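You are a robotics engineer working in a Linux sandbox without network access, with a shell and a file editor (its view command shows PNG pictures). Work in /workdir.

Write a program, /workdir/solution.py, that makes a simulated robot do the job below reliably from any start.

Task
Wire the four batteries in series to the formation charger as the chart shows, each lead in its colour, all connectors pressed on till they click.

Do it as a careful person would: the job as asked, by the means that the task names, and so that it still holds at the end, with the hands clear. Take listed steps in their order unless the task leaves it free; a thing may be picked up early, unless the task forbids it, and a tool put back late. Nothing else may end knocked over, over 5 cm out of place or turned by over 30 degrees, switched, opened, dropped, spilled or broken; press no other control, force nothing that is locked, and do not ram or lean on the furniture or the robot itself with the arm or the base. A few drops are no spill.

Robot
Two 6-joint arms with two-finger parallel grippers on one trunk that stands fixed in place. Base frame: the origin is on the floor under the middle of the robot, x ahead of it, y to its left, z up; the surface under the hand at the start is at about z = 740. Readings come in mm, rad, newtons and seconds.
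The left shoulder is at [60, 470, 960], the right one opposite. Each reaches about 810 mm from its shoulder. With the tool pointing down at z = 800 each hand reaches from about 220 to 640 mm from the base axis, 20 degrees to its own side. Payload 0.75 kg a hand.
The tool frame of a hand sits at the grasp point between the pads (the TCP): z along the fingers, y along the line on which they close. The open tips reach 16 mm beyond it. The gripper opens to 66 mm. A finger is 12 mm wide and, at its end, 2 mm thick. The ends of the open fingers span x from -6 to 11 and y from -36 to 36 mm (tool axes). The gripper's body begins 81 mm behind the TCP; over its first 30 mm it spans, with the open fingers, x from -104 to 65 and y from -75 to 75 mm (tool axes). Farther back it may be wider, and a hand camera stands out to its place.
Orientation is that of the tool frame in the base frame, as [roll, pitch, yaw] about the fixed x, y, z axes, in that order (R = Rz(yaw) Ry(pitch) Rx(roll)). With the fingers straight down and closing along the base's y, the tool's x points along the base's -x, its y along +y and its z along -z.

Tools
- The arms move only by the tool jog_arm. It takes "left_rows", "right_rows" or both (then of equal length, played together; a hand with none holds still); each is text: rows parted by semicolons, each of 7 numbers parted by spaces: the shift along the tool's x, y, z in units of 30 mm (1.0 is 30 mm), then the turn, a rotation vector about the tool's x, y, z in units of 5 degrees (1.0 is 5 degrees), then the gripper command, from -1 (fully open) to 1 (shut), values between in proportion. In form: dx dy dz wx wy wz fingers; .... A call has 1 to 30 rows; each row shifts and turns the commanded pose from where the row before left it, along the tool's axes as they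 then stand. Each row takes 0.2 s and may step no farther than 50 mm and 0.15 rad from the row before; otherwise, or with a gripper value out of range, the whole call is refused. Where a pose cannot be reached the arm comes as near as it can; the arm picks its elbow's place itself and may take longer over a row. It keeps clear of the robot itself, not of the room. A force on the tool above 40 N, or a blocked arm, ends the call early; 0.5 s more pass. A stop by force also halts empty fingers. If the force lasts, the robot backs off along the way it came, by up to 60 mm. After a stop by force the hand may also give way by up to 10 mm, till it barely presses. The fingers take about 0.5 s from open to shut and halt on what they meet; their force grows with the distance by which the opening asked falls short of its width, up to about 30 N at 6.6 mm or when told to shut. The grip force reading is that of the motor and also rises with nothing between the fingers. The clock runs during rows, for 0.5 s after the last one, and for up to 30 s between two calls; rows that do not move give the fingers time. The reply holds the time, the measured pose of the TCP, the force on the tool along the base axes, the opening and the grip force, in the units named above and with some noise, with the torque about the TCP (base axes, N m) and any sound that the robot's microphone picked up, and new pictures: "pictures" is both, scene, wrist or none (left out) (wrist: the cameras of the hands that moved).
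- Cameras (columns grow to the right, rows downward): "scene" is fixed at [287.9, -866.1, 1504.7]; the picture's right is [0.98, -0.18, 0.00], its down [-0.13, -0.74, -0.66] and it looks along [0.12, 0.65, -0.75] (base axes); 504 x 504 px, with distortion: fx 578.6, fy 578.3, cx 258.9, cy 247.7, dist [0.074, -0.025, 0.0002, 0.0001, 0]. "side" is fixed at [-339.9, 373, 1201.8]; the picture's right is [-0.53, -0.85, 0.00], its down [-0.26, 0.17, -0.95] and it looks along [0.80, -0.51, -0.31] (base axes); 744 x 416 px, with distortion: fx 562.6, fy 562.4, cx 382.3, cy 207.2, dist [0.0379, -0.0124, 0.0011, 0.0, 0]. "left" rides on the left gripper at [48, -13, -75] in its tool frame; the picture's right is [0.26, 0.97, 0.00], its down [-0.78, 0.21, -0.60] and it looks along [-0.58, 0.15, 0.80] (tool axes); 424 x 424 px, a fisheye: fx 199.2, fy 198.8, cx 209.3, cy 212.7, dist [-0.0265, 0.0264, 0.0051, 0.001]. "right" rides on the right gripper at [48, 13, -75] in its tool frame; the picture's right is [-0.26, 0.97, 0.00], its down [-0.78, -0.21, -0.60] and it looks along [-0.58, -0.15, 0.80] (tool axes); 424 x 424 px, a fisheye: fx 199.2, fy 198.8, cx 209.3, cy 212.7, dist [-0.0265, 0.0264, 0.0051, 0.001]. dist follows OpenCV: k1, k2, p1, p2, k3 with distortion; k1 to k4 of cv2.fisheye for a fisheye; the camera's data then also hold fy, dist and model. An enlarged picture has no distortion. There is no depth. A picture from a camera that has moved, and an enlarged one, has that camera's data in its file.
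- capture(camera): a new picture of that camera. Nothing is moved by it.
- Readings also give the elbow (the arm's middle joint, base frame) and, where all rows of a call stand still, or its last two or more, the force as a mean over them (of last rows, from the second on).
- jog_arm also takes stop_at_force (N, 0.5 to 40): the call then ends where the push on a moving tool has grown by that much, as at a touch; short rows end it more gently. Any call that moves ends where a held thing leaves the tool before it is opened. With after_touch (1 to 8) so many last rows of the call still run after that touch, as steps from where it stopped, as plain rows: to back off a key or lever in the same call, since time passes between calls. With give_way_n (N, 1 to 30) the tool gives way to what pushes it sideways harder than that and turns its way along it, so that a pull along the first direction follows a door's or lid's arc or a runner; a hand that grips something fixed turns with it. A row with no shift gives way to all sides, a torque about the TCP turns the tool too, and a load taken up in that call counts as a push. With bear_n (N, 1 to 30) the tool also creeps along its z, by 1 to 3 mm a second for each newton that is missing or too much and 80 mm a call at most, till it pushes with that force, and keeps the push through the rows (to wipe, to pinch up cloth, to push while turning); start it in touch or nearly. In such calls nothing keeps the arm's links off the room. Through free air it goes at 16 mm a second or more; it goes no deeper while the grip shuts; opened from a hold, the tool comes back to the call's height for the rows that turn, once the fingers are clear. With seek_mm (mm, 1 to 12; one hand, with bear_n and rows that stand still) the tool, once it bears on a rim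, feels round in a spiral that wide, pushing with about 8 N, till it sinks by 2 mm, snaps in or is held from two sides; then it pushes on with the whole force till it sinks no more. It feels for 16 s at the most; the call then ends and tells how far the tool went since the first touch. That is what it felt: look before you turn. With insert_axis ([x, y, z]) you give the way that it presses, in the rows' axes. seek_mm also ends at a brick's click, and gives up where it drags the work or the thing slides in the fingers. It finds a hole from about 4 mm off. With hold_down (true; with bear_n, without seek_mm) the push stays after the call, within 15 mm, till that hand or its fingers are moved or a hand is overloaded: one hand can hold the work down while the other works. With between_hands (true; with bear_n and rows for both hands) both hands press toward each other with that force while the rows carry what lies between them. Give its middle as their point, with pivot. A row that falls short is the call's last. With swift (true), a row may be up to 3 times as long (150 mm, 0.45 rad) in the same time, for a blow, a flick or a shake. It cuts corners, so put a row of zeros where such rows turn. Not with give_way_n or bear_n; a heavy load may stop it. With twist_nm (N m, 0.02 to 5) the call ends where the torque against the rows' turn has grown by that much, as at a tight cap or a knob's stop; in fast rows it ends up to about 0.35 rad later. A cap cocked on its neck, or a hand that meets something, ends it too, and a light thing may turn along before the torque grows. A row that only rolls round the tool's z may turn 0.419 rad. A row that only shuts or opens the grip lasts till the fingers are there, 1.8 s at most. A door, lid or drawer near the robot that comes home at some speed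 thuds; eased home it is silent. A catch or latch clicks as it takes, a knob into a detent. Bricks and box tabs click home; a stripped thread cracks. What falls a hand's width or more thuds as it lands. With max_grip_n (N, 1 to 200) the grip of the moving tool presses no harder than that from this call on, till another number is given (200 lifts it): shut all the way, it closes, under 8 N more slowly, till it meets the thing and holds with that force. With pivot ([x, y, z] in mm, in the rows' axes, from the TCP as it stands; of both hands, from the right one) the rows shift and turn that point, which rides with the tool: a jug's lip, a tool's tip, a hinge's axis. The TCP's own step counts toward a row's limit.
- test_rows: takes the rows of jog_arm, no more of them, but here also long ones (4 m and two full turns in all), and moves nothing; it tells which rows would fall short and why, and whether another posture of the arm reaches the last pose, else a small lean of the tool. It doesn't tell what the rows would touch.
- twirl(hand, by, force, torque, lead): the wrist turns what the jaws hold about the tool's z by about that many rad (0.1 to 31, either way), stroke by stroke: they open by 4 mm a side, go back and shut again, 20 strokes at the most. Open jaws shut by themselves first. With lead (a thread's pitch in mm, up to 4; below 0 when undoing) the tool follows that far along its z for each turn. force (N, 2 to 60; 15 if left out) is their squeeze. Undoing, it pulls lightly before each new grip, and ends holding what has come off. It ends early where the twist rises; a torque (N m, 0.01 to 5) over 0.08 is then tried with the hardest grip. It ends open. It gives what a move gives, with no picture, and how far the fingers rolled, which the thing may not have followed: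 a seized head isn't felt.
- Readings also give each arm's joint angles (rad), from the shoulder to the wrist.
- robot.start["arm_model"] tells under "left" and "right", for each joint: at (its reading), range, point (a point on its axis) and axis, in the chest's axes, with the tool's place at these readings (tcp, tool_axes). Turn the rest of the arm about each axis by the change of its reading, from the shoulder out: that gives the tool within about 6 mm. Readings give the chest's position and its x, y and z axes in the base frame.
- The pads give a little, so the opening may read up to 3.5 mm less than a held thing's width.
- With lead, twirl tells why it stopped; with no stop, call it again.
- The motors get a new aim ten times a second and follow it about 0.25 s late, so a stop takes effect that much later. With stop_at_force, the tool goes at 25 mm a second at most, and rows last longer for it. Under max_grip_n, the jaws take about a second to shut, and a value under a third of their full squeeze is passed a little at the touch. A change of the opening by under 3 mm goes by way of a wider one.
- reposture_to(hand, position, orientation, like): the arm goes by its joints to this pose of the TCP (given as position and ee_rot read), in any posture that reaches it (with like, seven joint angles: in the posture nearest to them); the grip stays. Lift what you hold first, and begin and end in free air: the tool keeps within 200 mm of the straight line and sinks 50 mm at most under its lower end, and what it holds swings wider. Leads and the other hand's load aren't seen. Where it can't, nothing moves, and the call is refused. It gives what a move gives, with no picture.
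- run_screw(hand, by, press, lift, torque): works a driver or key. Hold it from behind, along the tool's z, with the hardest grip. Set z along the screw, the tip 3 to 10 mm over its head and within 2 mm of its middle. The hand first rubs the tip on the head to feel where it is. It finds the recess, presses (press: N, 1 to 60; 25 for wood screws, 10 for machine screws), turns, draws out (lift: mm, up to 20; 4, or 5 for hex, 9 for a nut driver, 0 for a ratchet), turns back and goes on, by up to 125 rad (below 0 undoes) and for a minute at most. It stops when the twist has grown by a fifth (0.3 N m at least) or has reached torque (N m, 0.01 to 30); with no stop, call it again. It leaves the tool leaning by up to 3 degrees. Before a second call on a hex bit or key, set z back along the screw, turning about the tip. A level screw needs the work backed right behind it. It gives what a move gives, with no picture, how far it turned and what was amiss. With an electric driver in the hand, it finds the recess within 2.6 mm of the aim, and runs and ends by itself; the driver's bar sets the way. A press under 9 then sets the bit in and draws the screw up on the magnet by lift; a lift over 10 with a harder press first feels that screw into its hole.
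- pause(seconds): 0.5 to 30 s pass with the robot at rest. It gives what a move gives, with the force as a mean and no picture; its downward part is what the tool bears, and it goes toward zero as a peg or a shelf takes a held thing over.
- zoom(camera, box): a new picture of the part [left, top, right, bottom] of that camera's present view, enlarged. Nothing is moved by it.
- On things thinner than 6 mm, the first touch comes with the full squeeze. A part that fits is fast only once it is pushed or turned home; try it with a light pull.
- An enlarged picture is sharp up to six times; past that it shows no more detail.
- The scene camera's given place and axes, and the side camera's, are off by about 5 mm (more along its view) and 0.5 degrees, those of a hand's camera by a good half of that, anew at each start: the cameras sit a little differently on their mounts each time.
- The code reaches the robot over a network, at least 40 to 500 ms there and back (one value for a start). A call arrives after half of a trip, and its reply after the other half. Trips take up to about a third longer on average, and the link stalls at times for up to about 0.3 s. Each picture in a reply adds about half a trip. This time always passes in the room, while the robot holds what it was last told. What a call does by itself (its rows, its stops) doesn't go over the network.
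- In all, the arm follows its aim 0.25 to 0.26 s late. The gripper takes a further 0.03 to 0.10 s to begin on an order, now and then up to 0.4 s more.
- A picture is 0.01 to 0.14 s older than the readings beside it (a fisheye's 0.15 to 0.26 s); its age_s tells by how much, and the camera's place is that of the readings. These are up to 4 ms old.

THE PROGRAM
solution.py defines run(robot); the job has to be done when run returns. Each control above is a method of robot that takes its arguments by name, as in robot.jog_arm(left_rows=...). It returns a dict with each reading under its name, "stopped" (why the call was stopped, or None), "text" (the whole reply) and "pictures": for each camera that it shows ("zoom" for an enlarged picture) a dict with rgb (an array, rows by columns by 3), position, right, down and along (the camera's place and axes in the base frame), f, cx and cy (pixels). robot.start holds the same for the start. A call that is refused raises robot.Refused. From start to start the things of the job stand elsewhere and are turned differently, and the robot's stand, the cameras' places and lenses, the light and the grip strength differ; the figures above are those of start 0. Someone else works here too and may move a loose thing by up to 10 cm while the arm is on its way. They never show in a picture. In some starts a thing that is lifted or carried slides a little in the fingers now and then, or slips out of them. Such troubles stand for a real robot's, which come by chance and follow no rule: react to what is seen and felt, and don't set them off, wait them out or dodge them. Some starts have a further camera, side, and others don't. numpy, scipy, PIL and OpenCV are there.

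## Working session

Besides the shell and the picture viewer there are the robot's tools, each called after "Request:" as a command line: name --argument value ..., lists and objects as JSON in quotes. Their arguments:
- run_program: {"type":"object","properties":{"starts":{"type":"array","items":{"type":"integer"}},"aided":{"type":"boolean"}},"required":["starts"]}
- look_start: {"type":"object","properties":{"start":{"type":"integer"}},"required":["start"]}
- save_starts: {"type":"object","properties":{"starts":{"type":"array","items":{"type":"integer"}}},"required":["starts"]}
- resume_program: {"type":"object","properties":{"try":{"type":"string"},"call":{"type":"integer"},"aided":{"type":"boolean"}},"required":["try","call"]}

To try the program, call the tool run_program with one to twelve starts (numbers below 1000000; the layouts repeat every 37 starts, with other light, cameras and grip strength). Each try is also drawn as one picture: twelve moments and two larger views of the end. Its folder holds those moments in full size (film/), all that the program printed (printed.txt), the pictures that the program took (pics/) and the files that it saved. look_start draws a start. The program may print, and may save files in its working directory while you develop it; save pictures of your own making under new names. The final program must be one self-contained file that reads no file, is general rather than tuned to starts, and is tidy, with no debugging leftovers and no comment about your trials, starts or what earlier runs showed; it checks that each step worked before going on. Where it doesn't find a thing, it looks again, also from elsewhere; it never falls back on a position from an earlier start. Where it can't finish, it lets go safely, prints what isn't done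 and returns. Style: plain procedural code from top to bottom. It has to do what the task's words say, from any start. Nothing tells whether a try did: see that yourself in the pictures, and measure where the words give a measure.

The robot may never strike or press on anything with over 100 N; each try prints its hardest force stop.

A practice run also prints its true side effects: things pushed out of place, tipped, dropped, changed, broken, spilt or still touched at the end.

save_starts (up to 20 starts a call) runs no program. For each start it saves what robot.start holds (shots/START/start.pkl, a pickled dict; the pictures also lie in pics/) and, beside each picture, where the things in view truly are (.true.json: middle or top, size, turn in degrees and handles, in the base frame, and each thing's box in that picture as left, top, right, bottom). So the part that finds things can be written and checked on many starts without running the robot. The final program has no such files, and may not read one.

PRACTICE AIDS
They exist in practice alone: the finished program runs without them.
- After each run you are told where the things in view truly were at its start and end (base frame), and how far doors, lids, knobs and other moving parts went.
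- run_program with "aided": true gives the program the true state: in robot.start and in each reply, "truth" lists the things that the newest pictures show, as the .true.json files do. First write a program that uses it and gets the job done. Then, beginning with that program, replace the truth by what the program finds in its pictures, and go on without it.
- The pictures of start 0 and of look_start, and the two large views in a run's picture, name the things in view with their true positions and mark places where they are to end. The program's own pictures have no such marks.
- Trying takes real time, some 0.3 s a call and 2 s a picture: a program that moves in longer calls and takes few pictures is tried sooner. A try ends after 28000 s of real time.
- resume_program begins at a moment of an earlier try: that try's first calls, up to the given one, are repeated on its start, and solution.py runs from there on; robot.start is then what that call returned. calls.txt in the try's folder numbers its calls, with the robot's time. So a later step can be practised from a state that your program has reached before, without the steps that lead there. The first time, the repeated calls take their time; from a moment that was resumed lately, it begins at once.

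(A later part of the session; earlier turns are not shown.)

View /workdir/runs/017_start33/film.png

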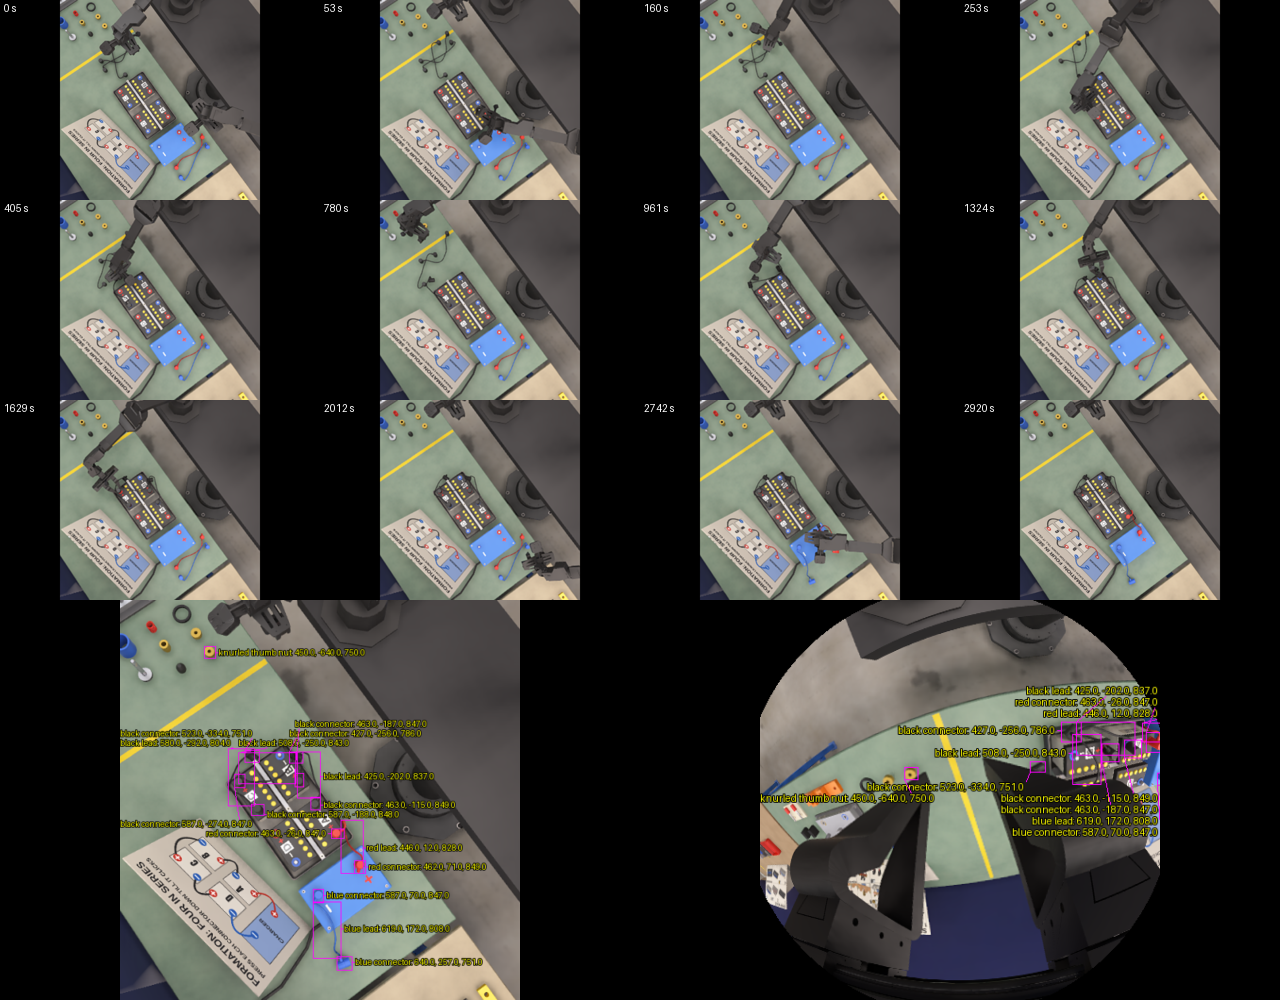

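```bash
cd /workdir && grep -E "press|hover|look_in_hand|pick |!!" runs/017_start33/log.txt | tail -n +22 | cut -c1-420 | head -90
```

```text
[828s #451] pick lean 90 s 5.4 off 1.1 around -60 q [ 0.21  0.87  1.1  -0.01  1.25 -2.4 ] 
[898s #488] pick lean -0 s 11.2 off 0.2 around -165 q [-0.03  0.75  1.32 -0.03  1.04  0.27] 
[901s #490] look_in_hand lean 3 s 11.0 off 1.3 around -167 mouth moved [-1.7 -0.  -0.3] now (26.7,-270.0,793.1) tilt 5 top@151 boot@151/-5 | true [  26. -270.  795.] err [ 0.7 -0.  -1.9] tilt 1 yaw 151.0 
[906s #492] hover B+ q [ 0.62  0.61  1.29 -0.03  1.3  -0.38] (-56.1,-41.0,864.5) tilt 1 top@88 boot@-135/1 | true [-56. -41. 867.] err [-0.1  0.  -2.5] tilt 3 yaw -136.0
[925s #508] press B+ CLICK (0.9,-0.1,841.1|5,0) (-0.1,-0.5,839.2|1,1) (0.2,-0.3,836.7|1,2) (0.3,-0.2,834.1|3,6) (0.3,-0.4,832.3|4,11) (0.3,-0.4,827.9|7,14*) (-0.0,-0.4,828.3|1,-5) | true [-62. -36. 847.] err [ 5.9 -5.  17.5] tilt 2 yaw -135.0
[987s #542] pick lean 0 s 10.9 off 0.8 around -157 q [ 0.19  0.33  2.12 -0.05  0.7   1.78] 
[989s #544] look_in_hand lean -0 s 10.9 off 0.8 around -155 mouth moved [ 0.  0. -0.] now (-120.3,-233.2,789.7) tilt 2 top@93 boot@65/-2 | true [-121. -232.  793.] err [ 0.7 -1.2 -3.3] tilt 0 yaw 67.0 
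[996s #546] hover A- q [ 0.72  0.75  1.03 -0.01  1.36  0.68] (-56.2,33.2,864.8) tilt 1 top@87 boot@157/-0 | true [-56.  33. 868.] err [-0.2  0.2 -3.2] tilt 3 yaw 158.0
[1015s #563] press A- CLICK (0.6,0.6,840.1|0,1) (-0.3,-0.4,837.9|3,2) (0.3,0.1,834.5|1,4) (0.4,0.1,832.1|6,10) (0.5,0.3,827.7|6,13*) (0.5,0.3,827.9|2,0) | true [-62.  36. 847.] err [ 5.8 -2.8 17.8] tilt 2 yaw 158.0
[1090s #602] pick lean 105 s 4.1 off 0.1 around 8 q [ 0.73  0.44  1.95 -0.01  0.52  2.77] 
[1156s #638] !! jog_arm stopped in row 2 (right hand): the force on the tool passed its limit at 40 N (the readings are from after the stop); the commanded pose is now the measured one None
[1164s #643] pick FAILED 
[1225s #675] pick lean 57 s 10.9 off 1.1 around -165 q [ 0.48  0.39  2.17  1.12  0.53 -2.42] 
[1295s #712] pick lean 57 s 10.6 off 0.3 around -22 q [ 0.99  0.89  1.38 -0.62  1.64  2.61] 
[1298s #714] look_in_hand lean 35 s 16.3 off 5.0 around -19 mouth moved [ 3.4  0.  10.2] now (-117.3,-101.7,827.8) tilt 66 top@101 boot@-43/61 | true [-118. -100.  829.] err [ 0.7 -1.7 -1.2] tilt 67 yaw -41.0 
[1303s #716] hover B- q [0.21 0.26 2.02 0.86 0.72 1.5 ] (-63.6,-123.9,863.0) tilt 1 top@-27 boot@-90/-0 | true [ -64. -123.  865.] err [ 0.4 -0.9 -2. ] tilt 5 yaw -91.0
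[1322s #732] press B- NO CLICK (-0.3,-0.5,839.7|1,4) (-1.7,-1.1,838.0|1,1) (-1.8,-2.1,834.9|2,4) (-1.3,-2.0,832.1|1,11) (-0.7,-2.7,830.5|3,17) (-0.6,-3.4,829.8|3,20) (-0.7,-4.0,828.3|5,24) (-0.9,-4.7,827.2|4,27) (-1.2,-4.7,827.8|1,2) | true [ -63. -126.  849.] err [-0.6  2.1 14. ] tilt 10 yaw -91.0
[1326s #735] look_in_hand lean 26 s 16.7 off 5.6 around -16 mouth moved [ 2.9 -0.   1.3] now (-93.9,-156.2,881.3) tilt 14 top@73 boot@-92/14 | true [ -94. -154.  885.] err [ 0.1 -2.2 -3.7] tilt 13 yaw -91.0 
[1329s #737] hover B- q [0.31 0.22 2.   0.52 0.63 2.04] (-62.6,-123.5,865.6) tilt 0 top@-18 boot@-105/-0 | true [ -62. -123.  869.] err [-0.6 -0.5 -3.4] tilt 2 yaw -104.0
[1347s #752] press B- NO CLICK (1.3,1.0,841.5|2,2) (-0.3,0.7,840.8|1,0) (-1.8,0.0,839.1|1,5) (-1.4,0.3,838.8|3,12) (-1.3,0.3,838.7|0,16) (-0.9,1.1,838.4|1,18) (-1.1,1.2,838.1|2,21) (-1.6,1.0,837.8|3,24) (-1.5,1.6,838.8|1,0) | true [ -63. -120.  859.] err [ 0.4 -3.5  6.6] tilt 4 yaw -104.0
[1351s #755] look_in_hand lean 29 s 15.5 off 6.5 around -14 mouth moved [ 0.5 -0.  -0.8] now (-91.2,-120.6,882.6) tilt 26 top@61 boot@-106/25 | true [ -91. -120.  886.] err [-0.2 -0.6 -3.4] tilt 26 yaw -103.0 
[1355s #757] hover B- q [0.29 0.22 2.02 0.63 0.62 1.9 ] (-62.2,-120.7,867.2) tilt 0 top@-35 boot@-105/-0 | true [ -62. -120.  870.] err [-0.2 -0.7 -2.8] tilt 3 yaw -103.0
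[1373s #772] press B- NO CLICK (0.2,-1.0,841.2|1,1) (-2.8,-1.4,838.7|3,2) (-2.1,-1.8,837.8|3,5) (-2.0,-3.2,834.6|6,6) (-1.9,-3.7,831.0|4,11) (-1.9,-3.7,830.1|1,18) (-1.8,-3.7,829.7|2,20) (-1.7,-3.9,828.7|3,23) (-1.9,-3.9,829.0|2,-0) | true [ -64. -126.  849.] err [ 1.8  5.3 18.2] tilt 11 yaw -104.0
[1378s #775] look_in_hand lean 17 s 16.6 off 7.1 around -13 mouth moved [3.7 0.  1.3] now (-92.0,-127.9,881.5) tilt 11 top@64 boot@-106/11 | true [ -92. -127.  885.] err [ 0.  -0.9 -3.5] tilt 12 yaw -104.0 
[1380s #777] hover B- q [0.35 0.26 1.89 0.28 0.78 2.25] (-62.0,-125.0,865.0) tilt 0 top@77 boot@-105/0 | true [ -62. -125.  868.] err [-0.  0. -3.] tilt 2 yaw -104.0
[1401s #795] press B- NO CLICK (1.9,2.4,839.5|1,4) (1.9,2.4,839.5|1,6) (2.0,2.5,839.3|3,11) (1.9,2.5,839.3|4,13) (1.7,2.4,839.3|1,13) (1.6,2.4,839.1|2,18) (1.8,2.1,839.1|5,21) (1.9,2.2,838.8|6,23) (1.8,2.5,839.7|0,-0) | true [ -60. -120.  859.] err [-2. -5.  6.] tilt 3 yaw -104.0
[1481s #832] pick lean 105 s 4.9 off 0.3 around 97 q [ 0.77  0.47  1.9  -0.38  0.76 -1.61] 
[1548s #865] pick lean 70 s 5.4 off 0.6 around 97 q [ 0.18  0.38  2.16  0.81  0.68 -1.94] 
[1551s #867] look_in_hand lean 56 s 4.4 off 2.2 around 116 mouth moved [ 0.4 -0.  -0.6] now (-129.6,-177.8,794.8) tilt 60 top@-95 boot@-20/-24 | true [-130. -180.  798.] err [ 0.4  2.2 -3.2] tilt 63 yaw -18.0 
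[1560s #870] hover C+ q [0.05 0.96 1.   0.95 1.48 1.18] (59.5,-122.0,860.8) tilt 1 top@33 boot@166/1 | true [  59. -121.  864.] err [ 0.5 -1.  -3.2] tilt 3 yaw 171.0
[1581s #888] press C+ NO CLICK (0.9,0.3,844.0|6,-2) (-1.2,-1.9,839.2|5,1) (-0.4,-1.1,835.6|2,5) (-0.1,-1.3,831.9|4,8) (0.3,-1.3,830.3|1,16) (0.5,-1.3,830.1|1,21) (0.6,-1.4,830.0|2,26) (0.9,-1.4,829.9|6,31) (0.1,-1.2,830.7|4,0) | true [  62. -124.  851.] err [-2.5  2.   9.8] tilt 3 yaw 171.0
[1585s #891] look_in_hand lean 54 s 3.8 off 2.1 around 112 mouth moved [ 0.6 -0.  -0.1] now (131.2,-122.6,880.5) tilt 13 top@-178 boot@150/-11 | true [ 131. -122.  883.] err [ 0.2 -0.6 -2.5] tilt 13 yaw 152.0 
[1588s #893] hover C+ q [0.05 0.98 0.92 0.93 1.52 1.19] (64.3,-123.7,867.9) tilt 1 top@-153 boot@172/-0 | true [  64. -123.  871.] err [ 0.3 -0.7 -3.1] tilt 3 yaw 174.0
[1612s #914] press C+ NO CLICK (1.2,-0.8,838.4|6,2) (-0.4,-1.0,835.0|3,3) (-0.2,-1.1,832.7|5,8) (0.1,-1.1,831.3|4,12) (0.3,-1.2,830.8|4,19) (0.4,-1.3,830.7|7,22) (0.7,-1.3,830.6|1,28) (0.8,-1.4,830.5|2,31) (-0.2,-1.2,831.4|6,-0) | true [  62. -123.  851.] err [ 2.3 -0.7 16.9] tilt 4 yaw 175.0
[1616s #917] look_in_hand lean 55 s 3.6 off 2.0 around 110 mouth moved [ 0.2 -0.  -0. ] now (131.5,-122.2,878.5) tilt 13 top@-176 boot@156/-12 | true [ 131. -122.  881.] err [ 0.5 -0.2 -2.5] tilt 13 yaw 156.0 
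[1620s #919] hover C+ q [0.05 0.95 0.99 0.95 1.48 1.18] (62.1,-123.5,865.4) tilt 0 top@172 boot@172/-0 | true [  62. -123.  868.] err [ 0.1 -0.5 -2.6] tilt 3 yaw 172.0
[1640s #936] press C+ NO CLICK (1.7,-1.9,844.0|1,-1) (0.4,-3.2,840.5|4,3) (0.6,-3.2,840.2|7,11) (0.8,-3.1,840.1|2,15) (0.2,-1.2,831.9|9,11) (0.4,-1.1,831.1|3,22) (0.6,-1.1,830.9|8,28) (0.6,-1.2,830.8|6,29) (-0.1,-0.8,831.5|4,1) | true [  62. -123.  851.] err [ 0.1 -0.5 14.4] tilt 3 yaw 173.0
[1644s #939] look_in_hand lean 53 s 3.7 off 2.3 around 110 mouth moved [-0.2  0.  -0.1] now (132.8,-122.6,879.3) tilt 13 top@-173 boot@154/-11 | true [ 133. -121.  880.] err [-0.2 -1.6 -0.7] tilt 13 yaw 157.0 
[1647s #941] hover C+ q [0.06 0.95 0.97 0.92 1.48 1.19] (63.2,-123.7,864.3) tilt 0 top@-89 boot@172/0 | true [  63. -122.  866.] err [ 0.2 -1.7 -1.7] tilt 5 yaw 175.0
[1671s #962] press C+ NO CLICK (0.3,2.4,840.8|6,3) (0.1,2.4,840.6|6,7) (0.1,2.4,840.4|8,11) (-0.0,2.3,840.3|7,15) (-0.1,2.0,840.2|1,18) (-0.1,1.9,840.1|5,23) (-0.2,1.9,839.9|3,26) (-0.2,-0.5,831.9|4,26) (-0.5,-0.4,832.6|0,-0) | true [  61. -119.  851.] err [ 2.2 -4.7 13.3] tilt 20 yaw 179.0
[1769s #1004] pick lean 0 s 11.2 off 0.0 around -158 q [ 0.22  0.67  1.48 -0.02  1.02 -0.64] 
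[1771s #1006] look_in_hand lean 5 s 11.2 off 0.1 around -158 mouth moved [-1.   0.  -0.1] now (30.9,-224.7,790.5) tilt 3 top@-124 boot@-153/-2 | true [  30. -224.  792.] err [ 0.9 -0.7 -1.5] tilt 0 yaw -152.0 
[1776s #1008] hover C+ q [ 0.4   0.91  0.73 -0.08  1.56 -0.9 ] (63.0,-124.2,865.9) tilt 0 top@111 boot@-128/0 | true [  63. -124.  868.] err [-0.  -0.2 -2.1] tilt 3 yaw -127.0
[1795s #1026] press C+ CLICK (-0.2,-1.0,839.3|4,0) (-0.2,-0.7,836.5|1,2) (0.2,-0.7,834.0|5,8) (0.2,-0.8,830.1|7,11) (0.3,-0.9,828.3|7,17*) (-0.1,-0.9,828.7|1,1) | true [  62. -124.  847.] err [ 1.  -0.2 18.9] tilt 3 yaw -127.0
[1946s #1099] pick lean -45 s 27.9 off 1.2 around 127 q [-0.03  0.86  1.37  0.78  1.29  0.97] 
[1951s #1101] !! jog_arm stopped in row 9 (right hand): the force on the tool changed by as much as was asked; the commanded pose now lies on the row's line, as far along as the tool got None
[2024s #1132] pick lean -24 s 11.2 off 0.5 around 0 q [ 0.45  0.48  1.94  0.63  0.76 -1.88] 
[2025s #1134] look_in_hand lean -21 s 10.8 off 1.0 around 0 mouth moved [-1.2 -0.   0. ] now (-140.0,370.7,790.2) tilt 3 top@67 boot@-107/3 | true [-143.  369.  791.] err [ 3.   1.7 -0.8] tilt 0 yaw -109.0 
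[2031s #1136] hover charger- q [ 0.66  1.11  0.41  0.01  1.27 -0.01] (62.0,216.0,860.5) tilt 1 top@-33 boot@-38/-1 | true [ 60. 216. 862.] err [ 2.  -0.  -1.5] tilt 5 yaw -41.0
[2048s #1152] press charger- NO CLICK (1.7,-0.9,843.7|2,1) (0.6,-0.0,841.7|6,5) (0.1,0.5,841.9|2,8) (2.4,-1.1,849.5|4,-1) | true [ 62. 219. 868.] err [-0.  -3.  -7.5] tilt 3 yaw -39.0
[2053s #1155] look_in_hand lean -15 s 11.5 off 0.1 around 0 mouth moved [-0.  -0.   0.7] now (36.7,336.7,880.5) tilt 16 top@4 boot@3/-16 | true [ 35. 337. 882.] err [ 1.7 -0.3 -1.5] tilt 25 yaw 0.0 
[2119s #1193] pick lean -35 s 10.7 off 0.7 around -22 q [0.21 0.94 1.   0.43 1.23 0.42] 
[2121s #1195] look_in_hand lean -36 s 10.0 off 0.1 around -22 mouth moved [-0.8  0.  -0.3] now (62.0,400.9,788.2) tilt 51 top@39 boot@36/-51 | true [ 59. 401. 790.] err [ 3.  -0.1 -1.8] tilt 53 yaw 25.0 
[2126s #1197] hover charger- q [ 0.78  0.94  0.82 -0.51  0.98  0.97] (62.5,221.5,862.0) tilt 1 top@-11 boot@22/-0 | true [ 61. 222. 864.] err [ 1.5 -0.5 -2. ] tilt 3 yaw 16.0
[2143s #1213] press charger- NO CLICK (0.9,0.0,843.3|1,2) (-1.0,-0.4,841.4|1,3) (-0.9,-0.3,841.3|2,10) (-0.6,-0.5,841.4|1,-1) | true [ 59. 220. 860.] err [3.5 1.5 2. ] tilt 2 yaw 16.0
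[2148s #1216] look_in_hand lean -37 s 10.1 off 0.1 around -22 mouth moved [ 0.1 -0.   0.1] now (-13.5,343.1,884.7) tilt 32 top@78 boot@50/-29 | true [-17. 343. 886.] err [ 3.5  0.1 -1.3] tilt 33 yaw 42.0 
[2152s #1218] hover charger- q [ 0.79  0.94  0.83 -0.54  0.97  1.01] (60.6,217.9,863.4) tilt 1 top@-17 boot@22/-0 | true [ 58. 218. 865.] err [ 2.6 -0.1 -1.6] tilt 2 yaw 16.0
[2168s #1234] press charger- NO CLICK (0.3,-1.7,841.9|2,1) (0.1,-1.2,841.2|3,6) (0.0,-1.1,841.2|6,8) (0.5,-0.9,841.3|4,-1) | true [ 60. 220. 860.] err [ 0.6 -2.1  3.4] tilt 1 yaw 16.0
[2174s #1237] look_in_hand lean -38 s 12.2 off 0.1 around -22 mouth moved [1.4 0.  1.6] now (-60.4,341.2,883.1) tilt 23 top@3 boot@24/-21 | true [-64. 341. 885.] err [ 3.6  0.2 -1.9] tilt 20 yaw 16.0 
[2178s #1239] hover charger- q [ 0.8   0.91  0.87 -0.57  0.95  1.04] (59.3,220.3,865.6) tilt 0 top@-32 boot@22/-0 | true [ 57. 220. 867.] err [ 2.3  0.3 -1.4] tilt 2 yaw 15.0
[2198s #1257] press charger- CLICK (2.9,-2.0,841.6|5,1) (1.2,-0.4,838.0|4,2) (1.5,-0.3,835.0|8,6) (1.7,-0.5,832.9|3,10) (1.8,-0.3,828.9|3,13*) (1.7,-0.6,828.9|1,-4) | true [ 62. 220. 847.] err [-2.7  0.3 18.6] tilt 2 yaw 15.0
[2262s #1293] pick lean 57 s 9.3 off 1.8 around 22 q [ 0.29  0.68  1.64  0.85  0.84 -2.41] 
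[2267s #1295] look_in_hand lean 10 s 9.9 off 4.1 around 33 mouth moved [ 9.2 -0.   4. ] now (89.0,378.3,783.8) tilt 43 top@121 boot@-124/22 | true [ 89. 369. 779.] err [-0.   9.3  4.8] tilt 89 yaw -153.0 
[2276s #1297] !! jog_arm stopped in row 5 (left hand): the force on the tool changed by as much as was asked; the commanded pose now lies on the row's line, as far along as the tool got None
[2334s #1330] pick lean -60 s 29.0 off 1.3 around 143 q [0.27 0.98 1.   0.48 1.45 1.03] 
[2416s #1371] pick FAILED 
[2473s #1401] pick lean -105 s 5.6 off 1.8 around 98 q [0.37 0.7  1.46 0.05 0.72 0.4 ] 
[2537s #1431] pick lean 120 s 5.9 off 0.2 around -68 q [ 0.46  0.81  1.35 -0.53  0.59 -2.39] 
[2599s #1467] pick FAILED 
[2660s #1500] pick lean 120 s 3.1 off 0.9 around -67 q [ 0.44  0.79  1.39 -0.46  0.53 -2.56] 
[2715s #1532] pick lean 12 s 11.1 off 0.3 around -15 q [ 0.87  0.57  1.71 -0.27  0.87 -1.34] 
[2717s #1534] look_in_hand lean 12 s 10.9 off 0.7 around -17 mouth moved [-0.3  0.  -0.3] now (-144.4,385.6,792.1) tilt 1 top@132 boot@-121/0 | true [-148.  384.  794.] err [ 3.6  1.6 -1.9] tilt 2 yaw -121.0 
[2726s #1537] hover charger+ q [0.71 0.89 0.8  0.21 1.46 1.57] (-64.1,218.9,865.5) tilt 1 top@-8 boot@67/-0 | true [-66. 218. 867.] err [ 1.9  0.9 -1.5] tilt 1 yaw 65.0
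[2750s #1558] press charger+ CLICK (0.3,0.2,841.3|12,-1) (-0.3,1.1,840.7|6,2) (0.7,0.8,838.2|6,5) (1.4,0.5,835.3|2,8) (1.6,0.7,833.1|9,16) (1.7,0.7,832.6|7,19) (1.8,0.4,831.2|5,24) (1.9,0.6,829.0|5,24*) (1.8,0.3,829.4|1,2) | true [-62. 219. 848.] err [-2.1 -0.1 17.5] tilt 2 yaw 65.0
[2820s #1595] pick lean 45 s 29.1 off 0.3 around 38 q [ 0.69  0.45  2.25 -2.71  0.38  2.58] 
[2881s #1627] pick lean 24 s 11.0 off 0.2 around -7 q [ 0.9   0.51  1.89 -0.53  0.86 -0.98] 
[2882s #1629] look_in_hand lean 24 s 11.6 off 0.2 around -8 mouth moved [-0.3 -0.   0.6] now (-158.7,337.0,787.8) tilt 3 top@110 boot@-123/2 | true [-161.  336.  790.] err [ 2.3  1.  -2.2] tilt 2 yaw -124.0 
[2889s #1631] hover A+ q [ 0.99  0.91  0.81 -0.3   1.12 -2.34] (-64.4,126.5,863.6) tilt 0 top@-43 boot@172/0 | true [-65. 126. 866.] err [ 0.6  0.5 -2.4] tilt 1 yaw 172.0
[2909s #1649] press A+ CLICK (0.9,0.8,841.2|6,-2) (-0.5,2.4,838.3|0,3) (0.6,2.3,834.6|4,6) (0.7,1.8,831.4|3,12) (0.8,1.9,827.3|4,15*) (0.5,1.6,827.3|1,-2) | true [-62. 124. 847.] err [-2.4  2.5 16.6] tilt 0 yaw 172.0
```

```bash
cd /workdir && for d in runs/013_* runs/017_* runs/009_*; do echo $d $(ls -l --time-style=+%T $d | awk '{print $6}' | sort | sed -n '2p;$p' | tr '\n' ' ') calls $(wc -l < $d/calls.txt) pics $(ls $d/pics | grep -c png) last $(tail -1 $d/calls.txt | cut -c1-60); done; sed -n '86,104p' runs/017_start33/calls.txt | cut -c1-260; nproc; free -g; df -h . | tail -1; python3 -c "import mujoco" ; which gcc g++ cc
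```

```text
runs/013_start12 00:00:00 07:17:47 calls 98 pics 47 last 98 190.3 s jog_arm
runs/013_start17 00:00:00 07:18:16 calls 102 pics 48 last 102 216.4 s jog_arm
runs/013_start21 00:00:00 07:17:43 calls 98 pics 47 last 98 189.4 s jog_arm
runs/013_start4 00:00:00 07:17:50 calls 98 pics 47 last 98 190.5 s jog_arm
runs/013_start7 00:00:00 07:18:02 calls 99 pics 47 last 99 203.1 s jog_arm
runs/013_start9 00:00:00 07:18:19 calls 106 pics 50 last 106 208.7 s jog_arm
runs/017_start18 00:00:00 09:46:16 calls 2003 pics 448 last 2003 3631.2 s jog_arm
runs/017_start33 00:00:00 09:21:44 calls 1653 pics 409 last 1653 2920.2 s jog_arm
runs/009_start129 00:00:00 06:46:07 calls 15 pics 15 last 15 42.4 s jog_arm
runs/009_start18 00:00:00 06:46:35 calls 26 pics 26 last 26 46.0 s jog_arm
runs/009_start55 00:00:00 06:46:02 calls 15 pics 15 last 15 42.4 s jog_arm
runs/009_start92 00:00:00 06:46:22 calls 15 pics 15 last 15 38.8 s jog_arm
86 181.0 s zoom
87 182.1 s jog_arm
88 183.3 s jog_arm
89 184.3 s jog_arm
90 185.3 s jog_arm
91 186.3 s jog_arm
92 187.3 s jog_arm
93 188.3 s jog_arm
94 189.3 s jog_arm
95 190.3 s jog_arm
96 191.2 s jog_arm
97 192.2 s jog_arm
98 194.0 s jog_arm
99 195.4 s jog_arm
100 196.8 s jog_arm
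101 198.0 s jog_arm
102 198.1 s zoom
103 199.6 s jog_arm
104 201.9 s jog_arm
2
               total        used        free      shared  buff/cache   available
Mem:               3           0           3           0           0           3
Swap:              0           0           0
/dev/vda        252G   16G   66G  19% /which: no gcc in (/usr/local/sbin:/usr/local/bin:/usr/sbin:/usr/bin:/sbin:/bin)
which: no g++ in (/usr/local/sbin:/usr/local/bin:/usr/sbin:/usr/bin:/sbin:/bin)
which: no cc in (/usr/local/sbin:/usr/local/bin:/usr/sbin:/usr/bin:/sbin:/bin)
```

```bash
cd /workdir && grep -E "examine|press|look_in_hand|pick |!!" runs/017_start18/log.txt | cut -c1-330 | awk 'NR>0' | grep -E "CLICK|examine|!!" | sed -E 's/\(([-0-9.]+,){2}[-0-9.]+\|[-0-9]+,[-0-9]+\) //g' | head -90
```

```text
[148s #66] examine True (-149.9,-274.5,755.3) tilt 1 top@102 boot@136/-1 flaw 0.08 | true [-151. -274.  756.] err [ 1.1 -0.5 -0.7] tilt 0 yaw 135.0 
[200s #101] press C- CLICK (-0.4,-0.1,827.4|7,14*) | true [ 62. -36. 847.] err [ 0.  -1.2 18. ] tilt 1 yaw -76.0
[243s #122] examine True (53.1,-205.3,748.5) tilt 94 top@53 boot@142/8 flaw 0.20 | true [  53. -205.  751.] err [ 0.1 -0.3 -2.5] tilt 90 yaw 143.0 
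[274s #141] !! jog_arm stopped in row 17 (right hand): the force on the tool passed its limit at 48 N (the readings are from after the stop); the commanded pose is now the measured one None
[282s #143] !! jog_arm stopped in row 9 (right hand): the force on the tool changed by as much as was asked; the commanded pose now lies on the row's line, as far along as the tool got None
[329s #164] examine True (114.0,-179.9,748.9) tilt 90 top@62 boot@152/23 flaw 0.50 | true [ 114. -180.  751.] err [ 0.   0.1 -2.1] tilt 90 yaw 151.0 
[403s #202] examine True (137.6,-153.1,756.5) tilt 33 top@-50 boot@162/29 flaw 0.13 | true [ 138. -153.  759.] err [-0.4 -0.1 -2.5] tilt 141 yaw -180.0 
[462s #240] press D+ NO CLICK | true [ 61.  34. 860.] err [ 7.7 -9.6 -4.8] tilt 178 yaw -54.0
[463s #242] !! jog_arm stopped in row 8 (right hand): the held thing left the tool; the commanded pose is now the measured one thud
[516s #264] examine True (128.5,-23.2,755.9) tilt 126 top@-149 boot@-85/31 flaw 0.16 | true [129. -23. 757.] err [-0.5 -0.2 -1.1] tilt 125 yaw -89.0 
[588s #300] examine True (180.9,-66.8,752.3) tilt 108 top@134 boot@-148/32 flaw 0.21 | true [181. -67. 755.] err [-0.1  0.2 -2.7] tilt 109 yaw -148.0 
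[659s #339] examine True (181.8,-118.2,752.2) tilt 111 top@117 boot@-169/37 flaw 0.27 | true [ 182. -118.  755.] err [-0.2 -0.2 -2.8] tilt 109 yaw -167.0 
[724s #374] examine True (178.8,-117.3,752.7) tilt 116 top@121 boot@-169/36 flaw 0.26 | true [ 179. -117.  756.] err [-0.2 -0.3 -3.3] tilt 115 yaw -167.0 
[802s #413] examine True (172.8,-113.8,748.2) tilt 91 top@108 boot@-163/43 flaw 0.40 | true [ 173. -115.  752.] err [-0.2  1.2 -3.8] tilt 95 yaw -165.0 
[877s #453] examine True (63.6,-284.7,753.7) tilt 2 top@85 boot@-5/-0 flaw 0.08 | true [  63. -285.  756.] err [ 0.6  0.3 -2.3] tilt 0 yaw -6.0 
[929s #485] press B+ NO CLICK | true [-63. -31. 860.] err [ 8.1 -5.3 10.9] tilt 3 yaw -119.0
[953s #503] press B+ NO CLICK | true [-63. -32. 864.] err [ 2.6 -5.7  1. ] tilt 4 yaw -125.0
[981s #525] !! jog_arm stopped in row 4 (right hand): the force on the tool passed its limit at 40 N (the readings are from after the stop); the commanded pose is now the measured one None
[984s #527] press B+ NO CLICK | true [-63. -37. 853.] err [ 2.   0.6 12.7] tilt 5 yaw -125.0
[1016s #550] press B+ NO CLICK | true [-61. -31. 851.] err [ 1.2 -4.3 13.3] tilt 21 yaw -119.0
[1068s #574] examine True (-67.1,-222.3,755.3) tilt 1 top@54 boot@25/-1 flaw 0.08 | true [ -68. -222.  757.] err [ 0.9 -0.3 -1.7] tilt 180 yaw 32.0 
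[1124s #609] press B+ NO CLICK | true [-64. -33. 861.] err [ 0.7 -7.1  3.2] tilt 175 yaw -60.0
[1151s #630] press B+ NO CLICK | true [-63. -35. 860.] err [-3.1 -1.6  4.8] tilt 177 yaw -65.0
[1178s #651] press B+ NO CLICK | true [-60. -37. 860.] err [-1.8  2.1  8.3] tilt 177 yaw -66.0
[1202s #669] press B+ NO CLICK | true [-62. -32. 860.] err [ 1.1 -3.4  5.3] tilt 177 yaw -66.0
[1259s #693] examine True (-96.5,-394.6,754.8) tilt 3 top@20 boot@-163/3 flaw 0.08 | true [ -97. -394.  756.] err [ 0.5 -0.6 -1.2] tilt 0 yaw -161.0 
[1316s #728] press B+ NO CLICK | true [-64. -38. 850.] err [ 5.3 -1.2 18. ] tilt 11 yaw -114.0
[1348s #752] press B+ CLICK (0.2,0.5,825.4|3,21*) | true [-62. -37. 847.] err [-0.8  0.9 18.3] tilt 2 yaw -99.0
[1393s #773] examine True (-78.0,-172.3,759.8) tilt 89 top@159 boot@-108/65 flaw 0.35 | true [ -78. -174.  765.] err [ 0.   1.7 -5.2] tilt 140 yaw 34.0 
[1446s #791] examine True (169.7,-146.4,754.5) tilt 128 top@128 boot@173/42 flaw 0.24 | true [ 170. -147.  757.] err [-0.3  0.6 -2.5] tilt 127 yaw 175.0 
[1481s #811] !! jog_arm stopped in row 5 (right hand): the force on the tool changed by as much as was asked; the commanded pose now lies on the row's line, as far along as the tool got None
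[1535s #833] examine True (20.5,-185.2,749.6) tilt 92 top@-135 boot@-46/44 flaw 0.13 | true [  20. -186.  751.] err [ 0.5  0.8 -1.4] tilt 90 yaw -44.0 
[1654s #886] examine True (-10.0,-189.9,749.9) tilt 90 top@27 boot@-63/-18 flaw 0.27 | true [ -10. -190.  751.] err [ 0.   0.1 -1.1] tilt 90 yaw -63.0 
[1744s #924] examine True (3.0,-189.6,749.4) tilt 90 top@-5 boot@-95/-6 flaw 0.29 | true [   4. -190.  751.] err [-1.   0.4 -1.6] tilt 90 yaw -94.0 
[1766s #934] !! jog_arm stopped in row 5 (right hand): the force on the tool changed by as much as was asked; the commanded pose now lies on the row's line, as far along as the tool got None
[1819s #955] examine True (-56.3,-263.9,750.3) tilt 92 top@163 boot@-106/-18 flaw 0.26 | true [ -58. -264.  751.] err [ 1.7  0.1 -0.7] tilt 90 yaw -109.0 
[1872s #990] press B- NO CLICK | true [ -60. -125.  849.] err [-2.9 -1.6 13.7] tilt 9 yaw -133.0
[1904s #1013] press B- NO CLICK | true [ -61. -124.  850.] err [-0.7 -0.  14.9] tilt 5 yaw -101.0
[1935s #1036] press B- NO CLICK | true [ -62. -124.  850.] err [ 1.6  0.3 18.1] tilt 1 yaw -103.0
[1968s #1062] press B- NO CLICK | true [ -62. -124.  850.] err [-1.6  0.8 12.7] tilt 1 yaw -103.0
[2064s #1096] examine True (-48.3,-234.8,749.1) tilt 90 top@111 boot@-159/18 flaw 0.38 | true [ -49. -234.  751.] err [ 0.7 -0.8 -1.9] tilt 90 yaw -158.0 
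[2121s #1129] press C+ NO CLICK | true [  60. -122.  851.] err [ 2.2 -0.6 13.9] tilt 10 yaw 161.0
[2184s #1155] examine True (43.8,-238.4,749.3) tilt 90 top@143 boot@53/13 flaw 0.31 | true [  43. -238.  751.] err [ 0.8 -0.4 -1.7] tilt 90 yaw 53.0 
[2235s #1188] press C+ NO CLICK | true [  62. -123.  849.] err [ 0.6 -1.6 16.4] tilt 5 yaw -7.0
[2269s #1214] press C+ NO CLICK | true [  61. -127.  860.] err [0.3 6.4 9.1] tilt 6 yaw -28.0
[2300s #1237] press C+ NO CLICK | true [  59. -127.  860.] err [3.4 3.4 6.5] tilt 5 yaw -25.0
[2330s #1259] press C+ NO CLICK | true [  62. -123.  851.] err [ 0.1 -1.4 15.4] tilt 3 yaw -15.0
[2401s #1283] examine True (148.3,-166.7,747.9) tilt 90 top@63 boot@153/-3 flaw 0.58 | true [ 149. -167.  751.] err [-0.7  0.3 -3.1] tilt 90 yaw 154.0 
[2458s #1320] press C+ CLICK (-0.3,-0.7,828.2|1,17*) | true [  61. -123.  848.] err [ 1.6 -0.2 19.7] tilt 7 yaw -166.0
[2508s #1341] examine True (35.7,-268.9,748.8) tilt 90 top@-165 boot@105/36 flaw 0.15 | true [  35. -269.  751.] err [ 0.7  0.1 -2.2] tilt 90 yaw 105.0 
[2600s #1378] examine True (-0.3,-285.5,755.5) tilt 7 top@-81 boot@71/6 flaw 0.06 | true [  -1. -286.  758.] err [ 0.7  0.5 -2.5] tilt 9 yaw 67.0 
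[2662s #1420] press B- NO CLICK | true [ -62. -125.  850.] err [ 2.6 -1.4 14.8] tilt 2 yaw -109.0
[2695s #1442] press B- CLICK (-0.3,-1.2,825.1|3,21*) | true [ -62. -125.  847.] err [-1.9 -1.3 16.5] tilt 3 yaw -102.0
[2741s #1462] examine True (-141.3,372.8,756.1) tilt 1 top@-81 boot@9/-0 flaw 0.04 | true [-141.  373.  756.] err [-0.3 -0.2  0.1] tilt 0 yaw 9.0 
[2794s #1496] press charger- CLICK (-0.8,-0.9,828.5|5,13*) | true [ 62. 220. 847.] err [ 0.2  1.5 15.1] tilt 2 yaw 51.0
[2826s #1515] examine True (63.2,397.1,755.5) tilt 70 top@147 boot@78/-45 flaw 0.08 | true [ 64. 398. 756.] err [-0.8 -0.9 -0.5] tilt 70 yaw 77.0 
[2880s #1549] press D- NO CLICK | true [ 60. 123. 860.] err [0.  1.1 0.5] tilt 4 yaw -69.0
[2913s #1573] press D- CLICK (-0.4,0.6,829.3|2,20*) | true [ 63. 124. 848.] err [-3.4 -2.7 17.3] tilt 4 yaw -69.0
[2956s #1592] examine True (55.9,360.1,755.9) tilt 2 top@60 boot@-101/1 flaw 0.05 | true [ 57. 360. 756.] err [-1.1  0.1 -0.1] tilt 0 yaw -100.0 
[3017s #1626] examine True (54.5,360.2,755.9) tilt 2 top@62 boot@-99/2 flaw 0.05 | true [ 56. 361. 756.] err [-1.5 -0.8 -0.1] tilt 0 yaw -99.0 
[3080s #1658] examine True (57.8,361.4,755.7) tilt 2 top@92 boot@-102/2 flaw 0.05 | true [ 58. 362. 756.] err [-0.2 -0.6 -0.3] tilt 0 yaw -102.0 
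[3130s #1690] press charger+ NO CLICK | true [-64. 222. 860.] err [ 2.9 -2.2  4.6] tilt 3 yaw 154.0
[3157s #1711] press charger+ NO CLICK | true [-63. 221. 860.] err [ 2.3 -0.3  5.9] tilt 3 yaw 154.0
[3186s #1734] press charger+ CLICK (0.8,-0.6,829.7|4,12*) | true [-61. 220. 847.] err [-1.8 -2.3 24.5] tilt 4 yaw 146.0
[3220s #1753] examine True (-165.6,329.1,751.5) tilt 92 top@84 boot@-6/-14 flaw 0.05 | true [-165.  330.  751.] err [-0.6 -0.9  0.5] tilt 90 yaw -6.0 
[3274s #1788] press A+ NO CLICK | true [-61. 124. 849.] err [ 0.3 -1.1 17. ] tilt 3 yaw -58.0
[3308s #1814] press A+ NO CLICK | true [-61. 124. 849.] err [-0.4  0.  15.5] tilt 3 yaw -57.0
[3310s #1816] !! jog_arm stopped in row 4 (left hand): the force on the tool passed its limit at 40 N (the readings are from after the stop); the commanded pose is now the measured one None
[3342s #1839] press A+ NO CLICK | true [-62. 124. 848.] err [ 4.4 -1.7 26.2] tilt 1 yaw -57.0
[3368s #1857] press A+ NO CLICK | true [-62. 125. 858.] err [-1.5 -0.3 18.2] tilt 1 yaw -78.0
[3424s #1880] examine True (-58.4,356.3,752.1) tilt 89 top@-1 boot@-93/59 flaw 0.11 | true [-57. 356. 751.] err [-1.4  0.3  1.1] tilt 90 yaw -91.0 
[3503s #1918] examine True (-58.0,375.4,750.6) tilt 90 top@40 boot@130/-3 flaw 0.08 | true [-57. 376. 751.] err [-1.  -0.6 -0.4] tilt 90 yaw 131.0 
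[3564s #1955] press A+ NO CLICK | true [-64. 123. 860.] err [8.9 8.9 1.4] tilt 1 yaw 92.0
[3591s #1976] press A+ NO CLICK | true [-65. 124. 860.] err [ 1.7 -1.9  6.9] tilt 2 yaw 92.0
[3621s #1999] press A+ CLICK (2.2,0.8,829.8|7,14*) | true [-61. 124. 847.] err [ 0.   2.3 15.5] tilt 2 yaw 91.0
```

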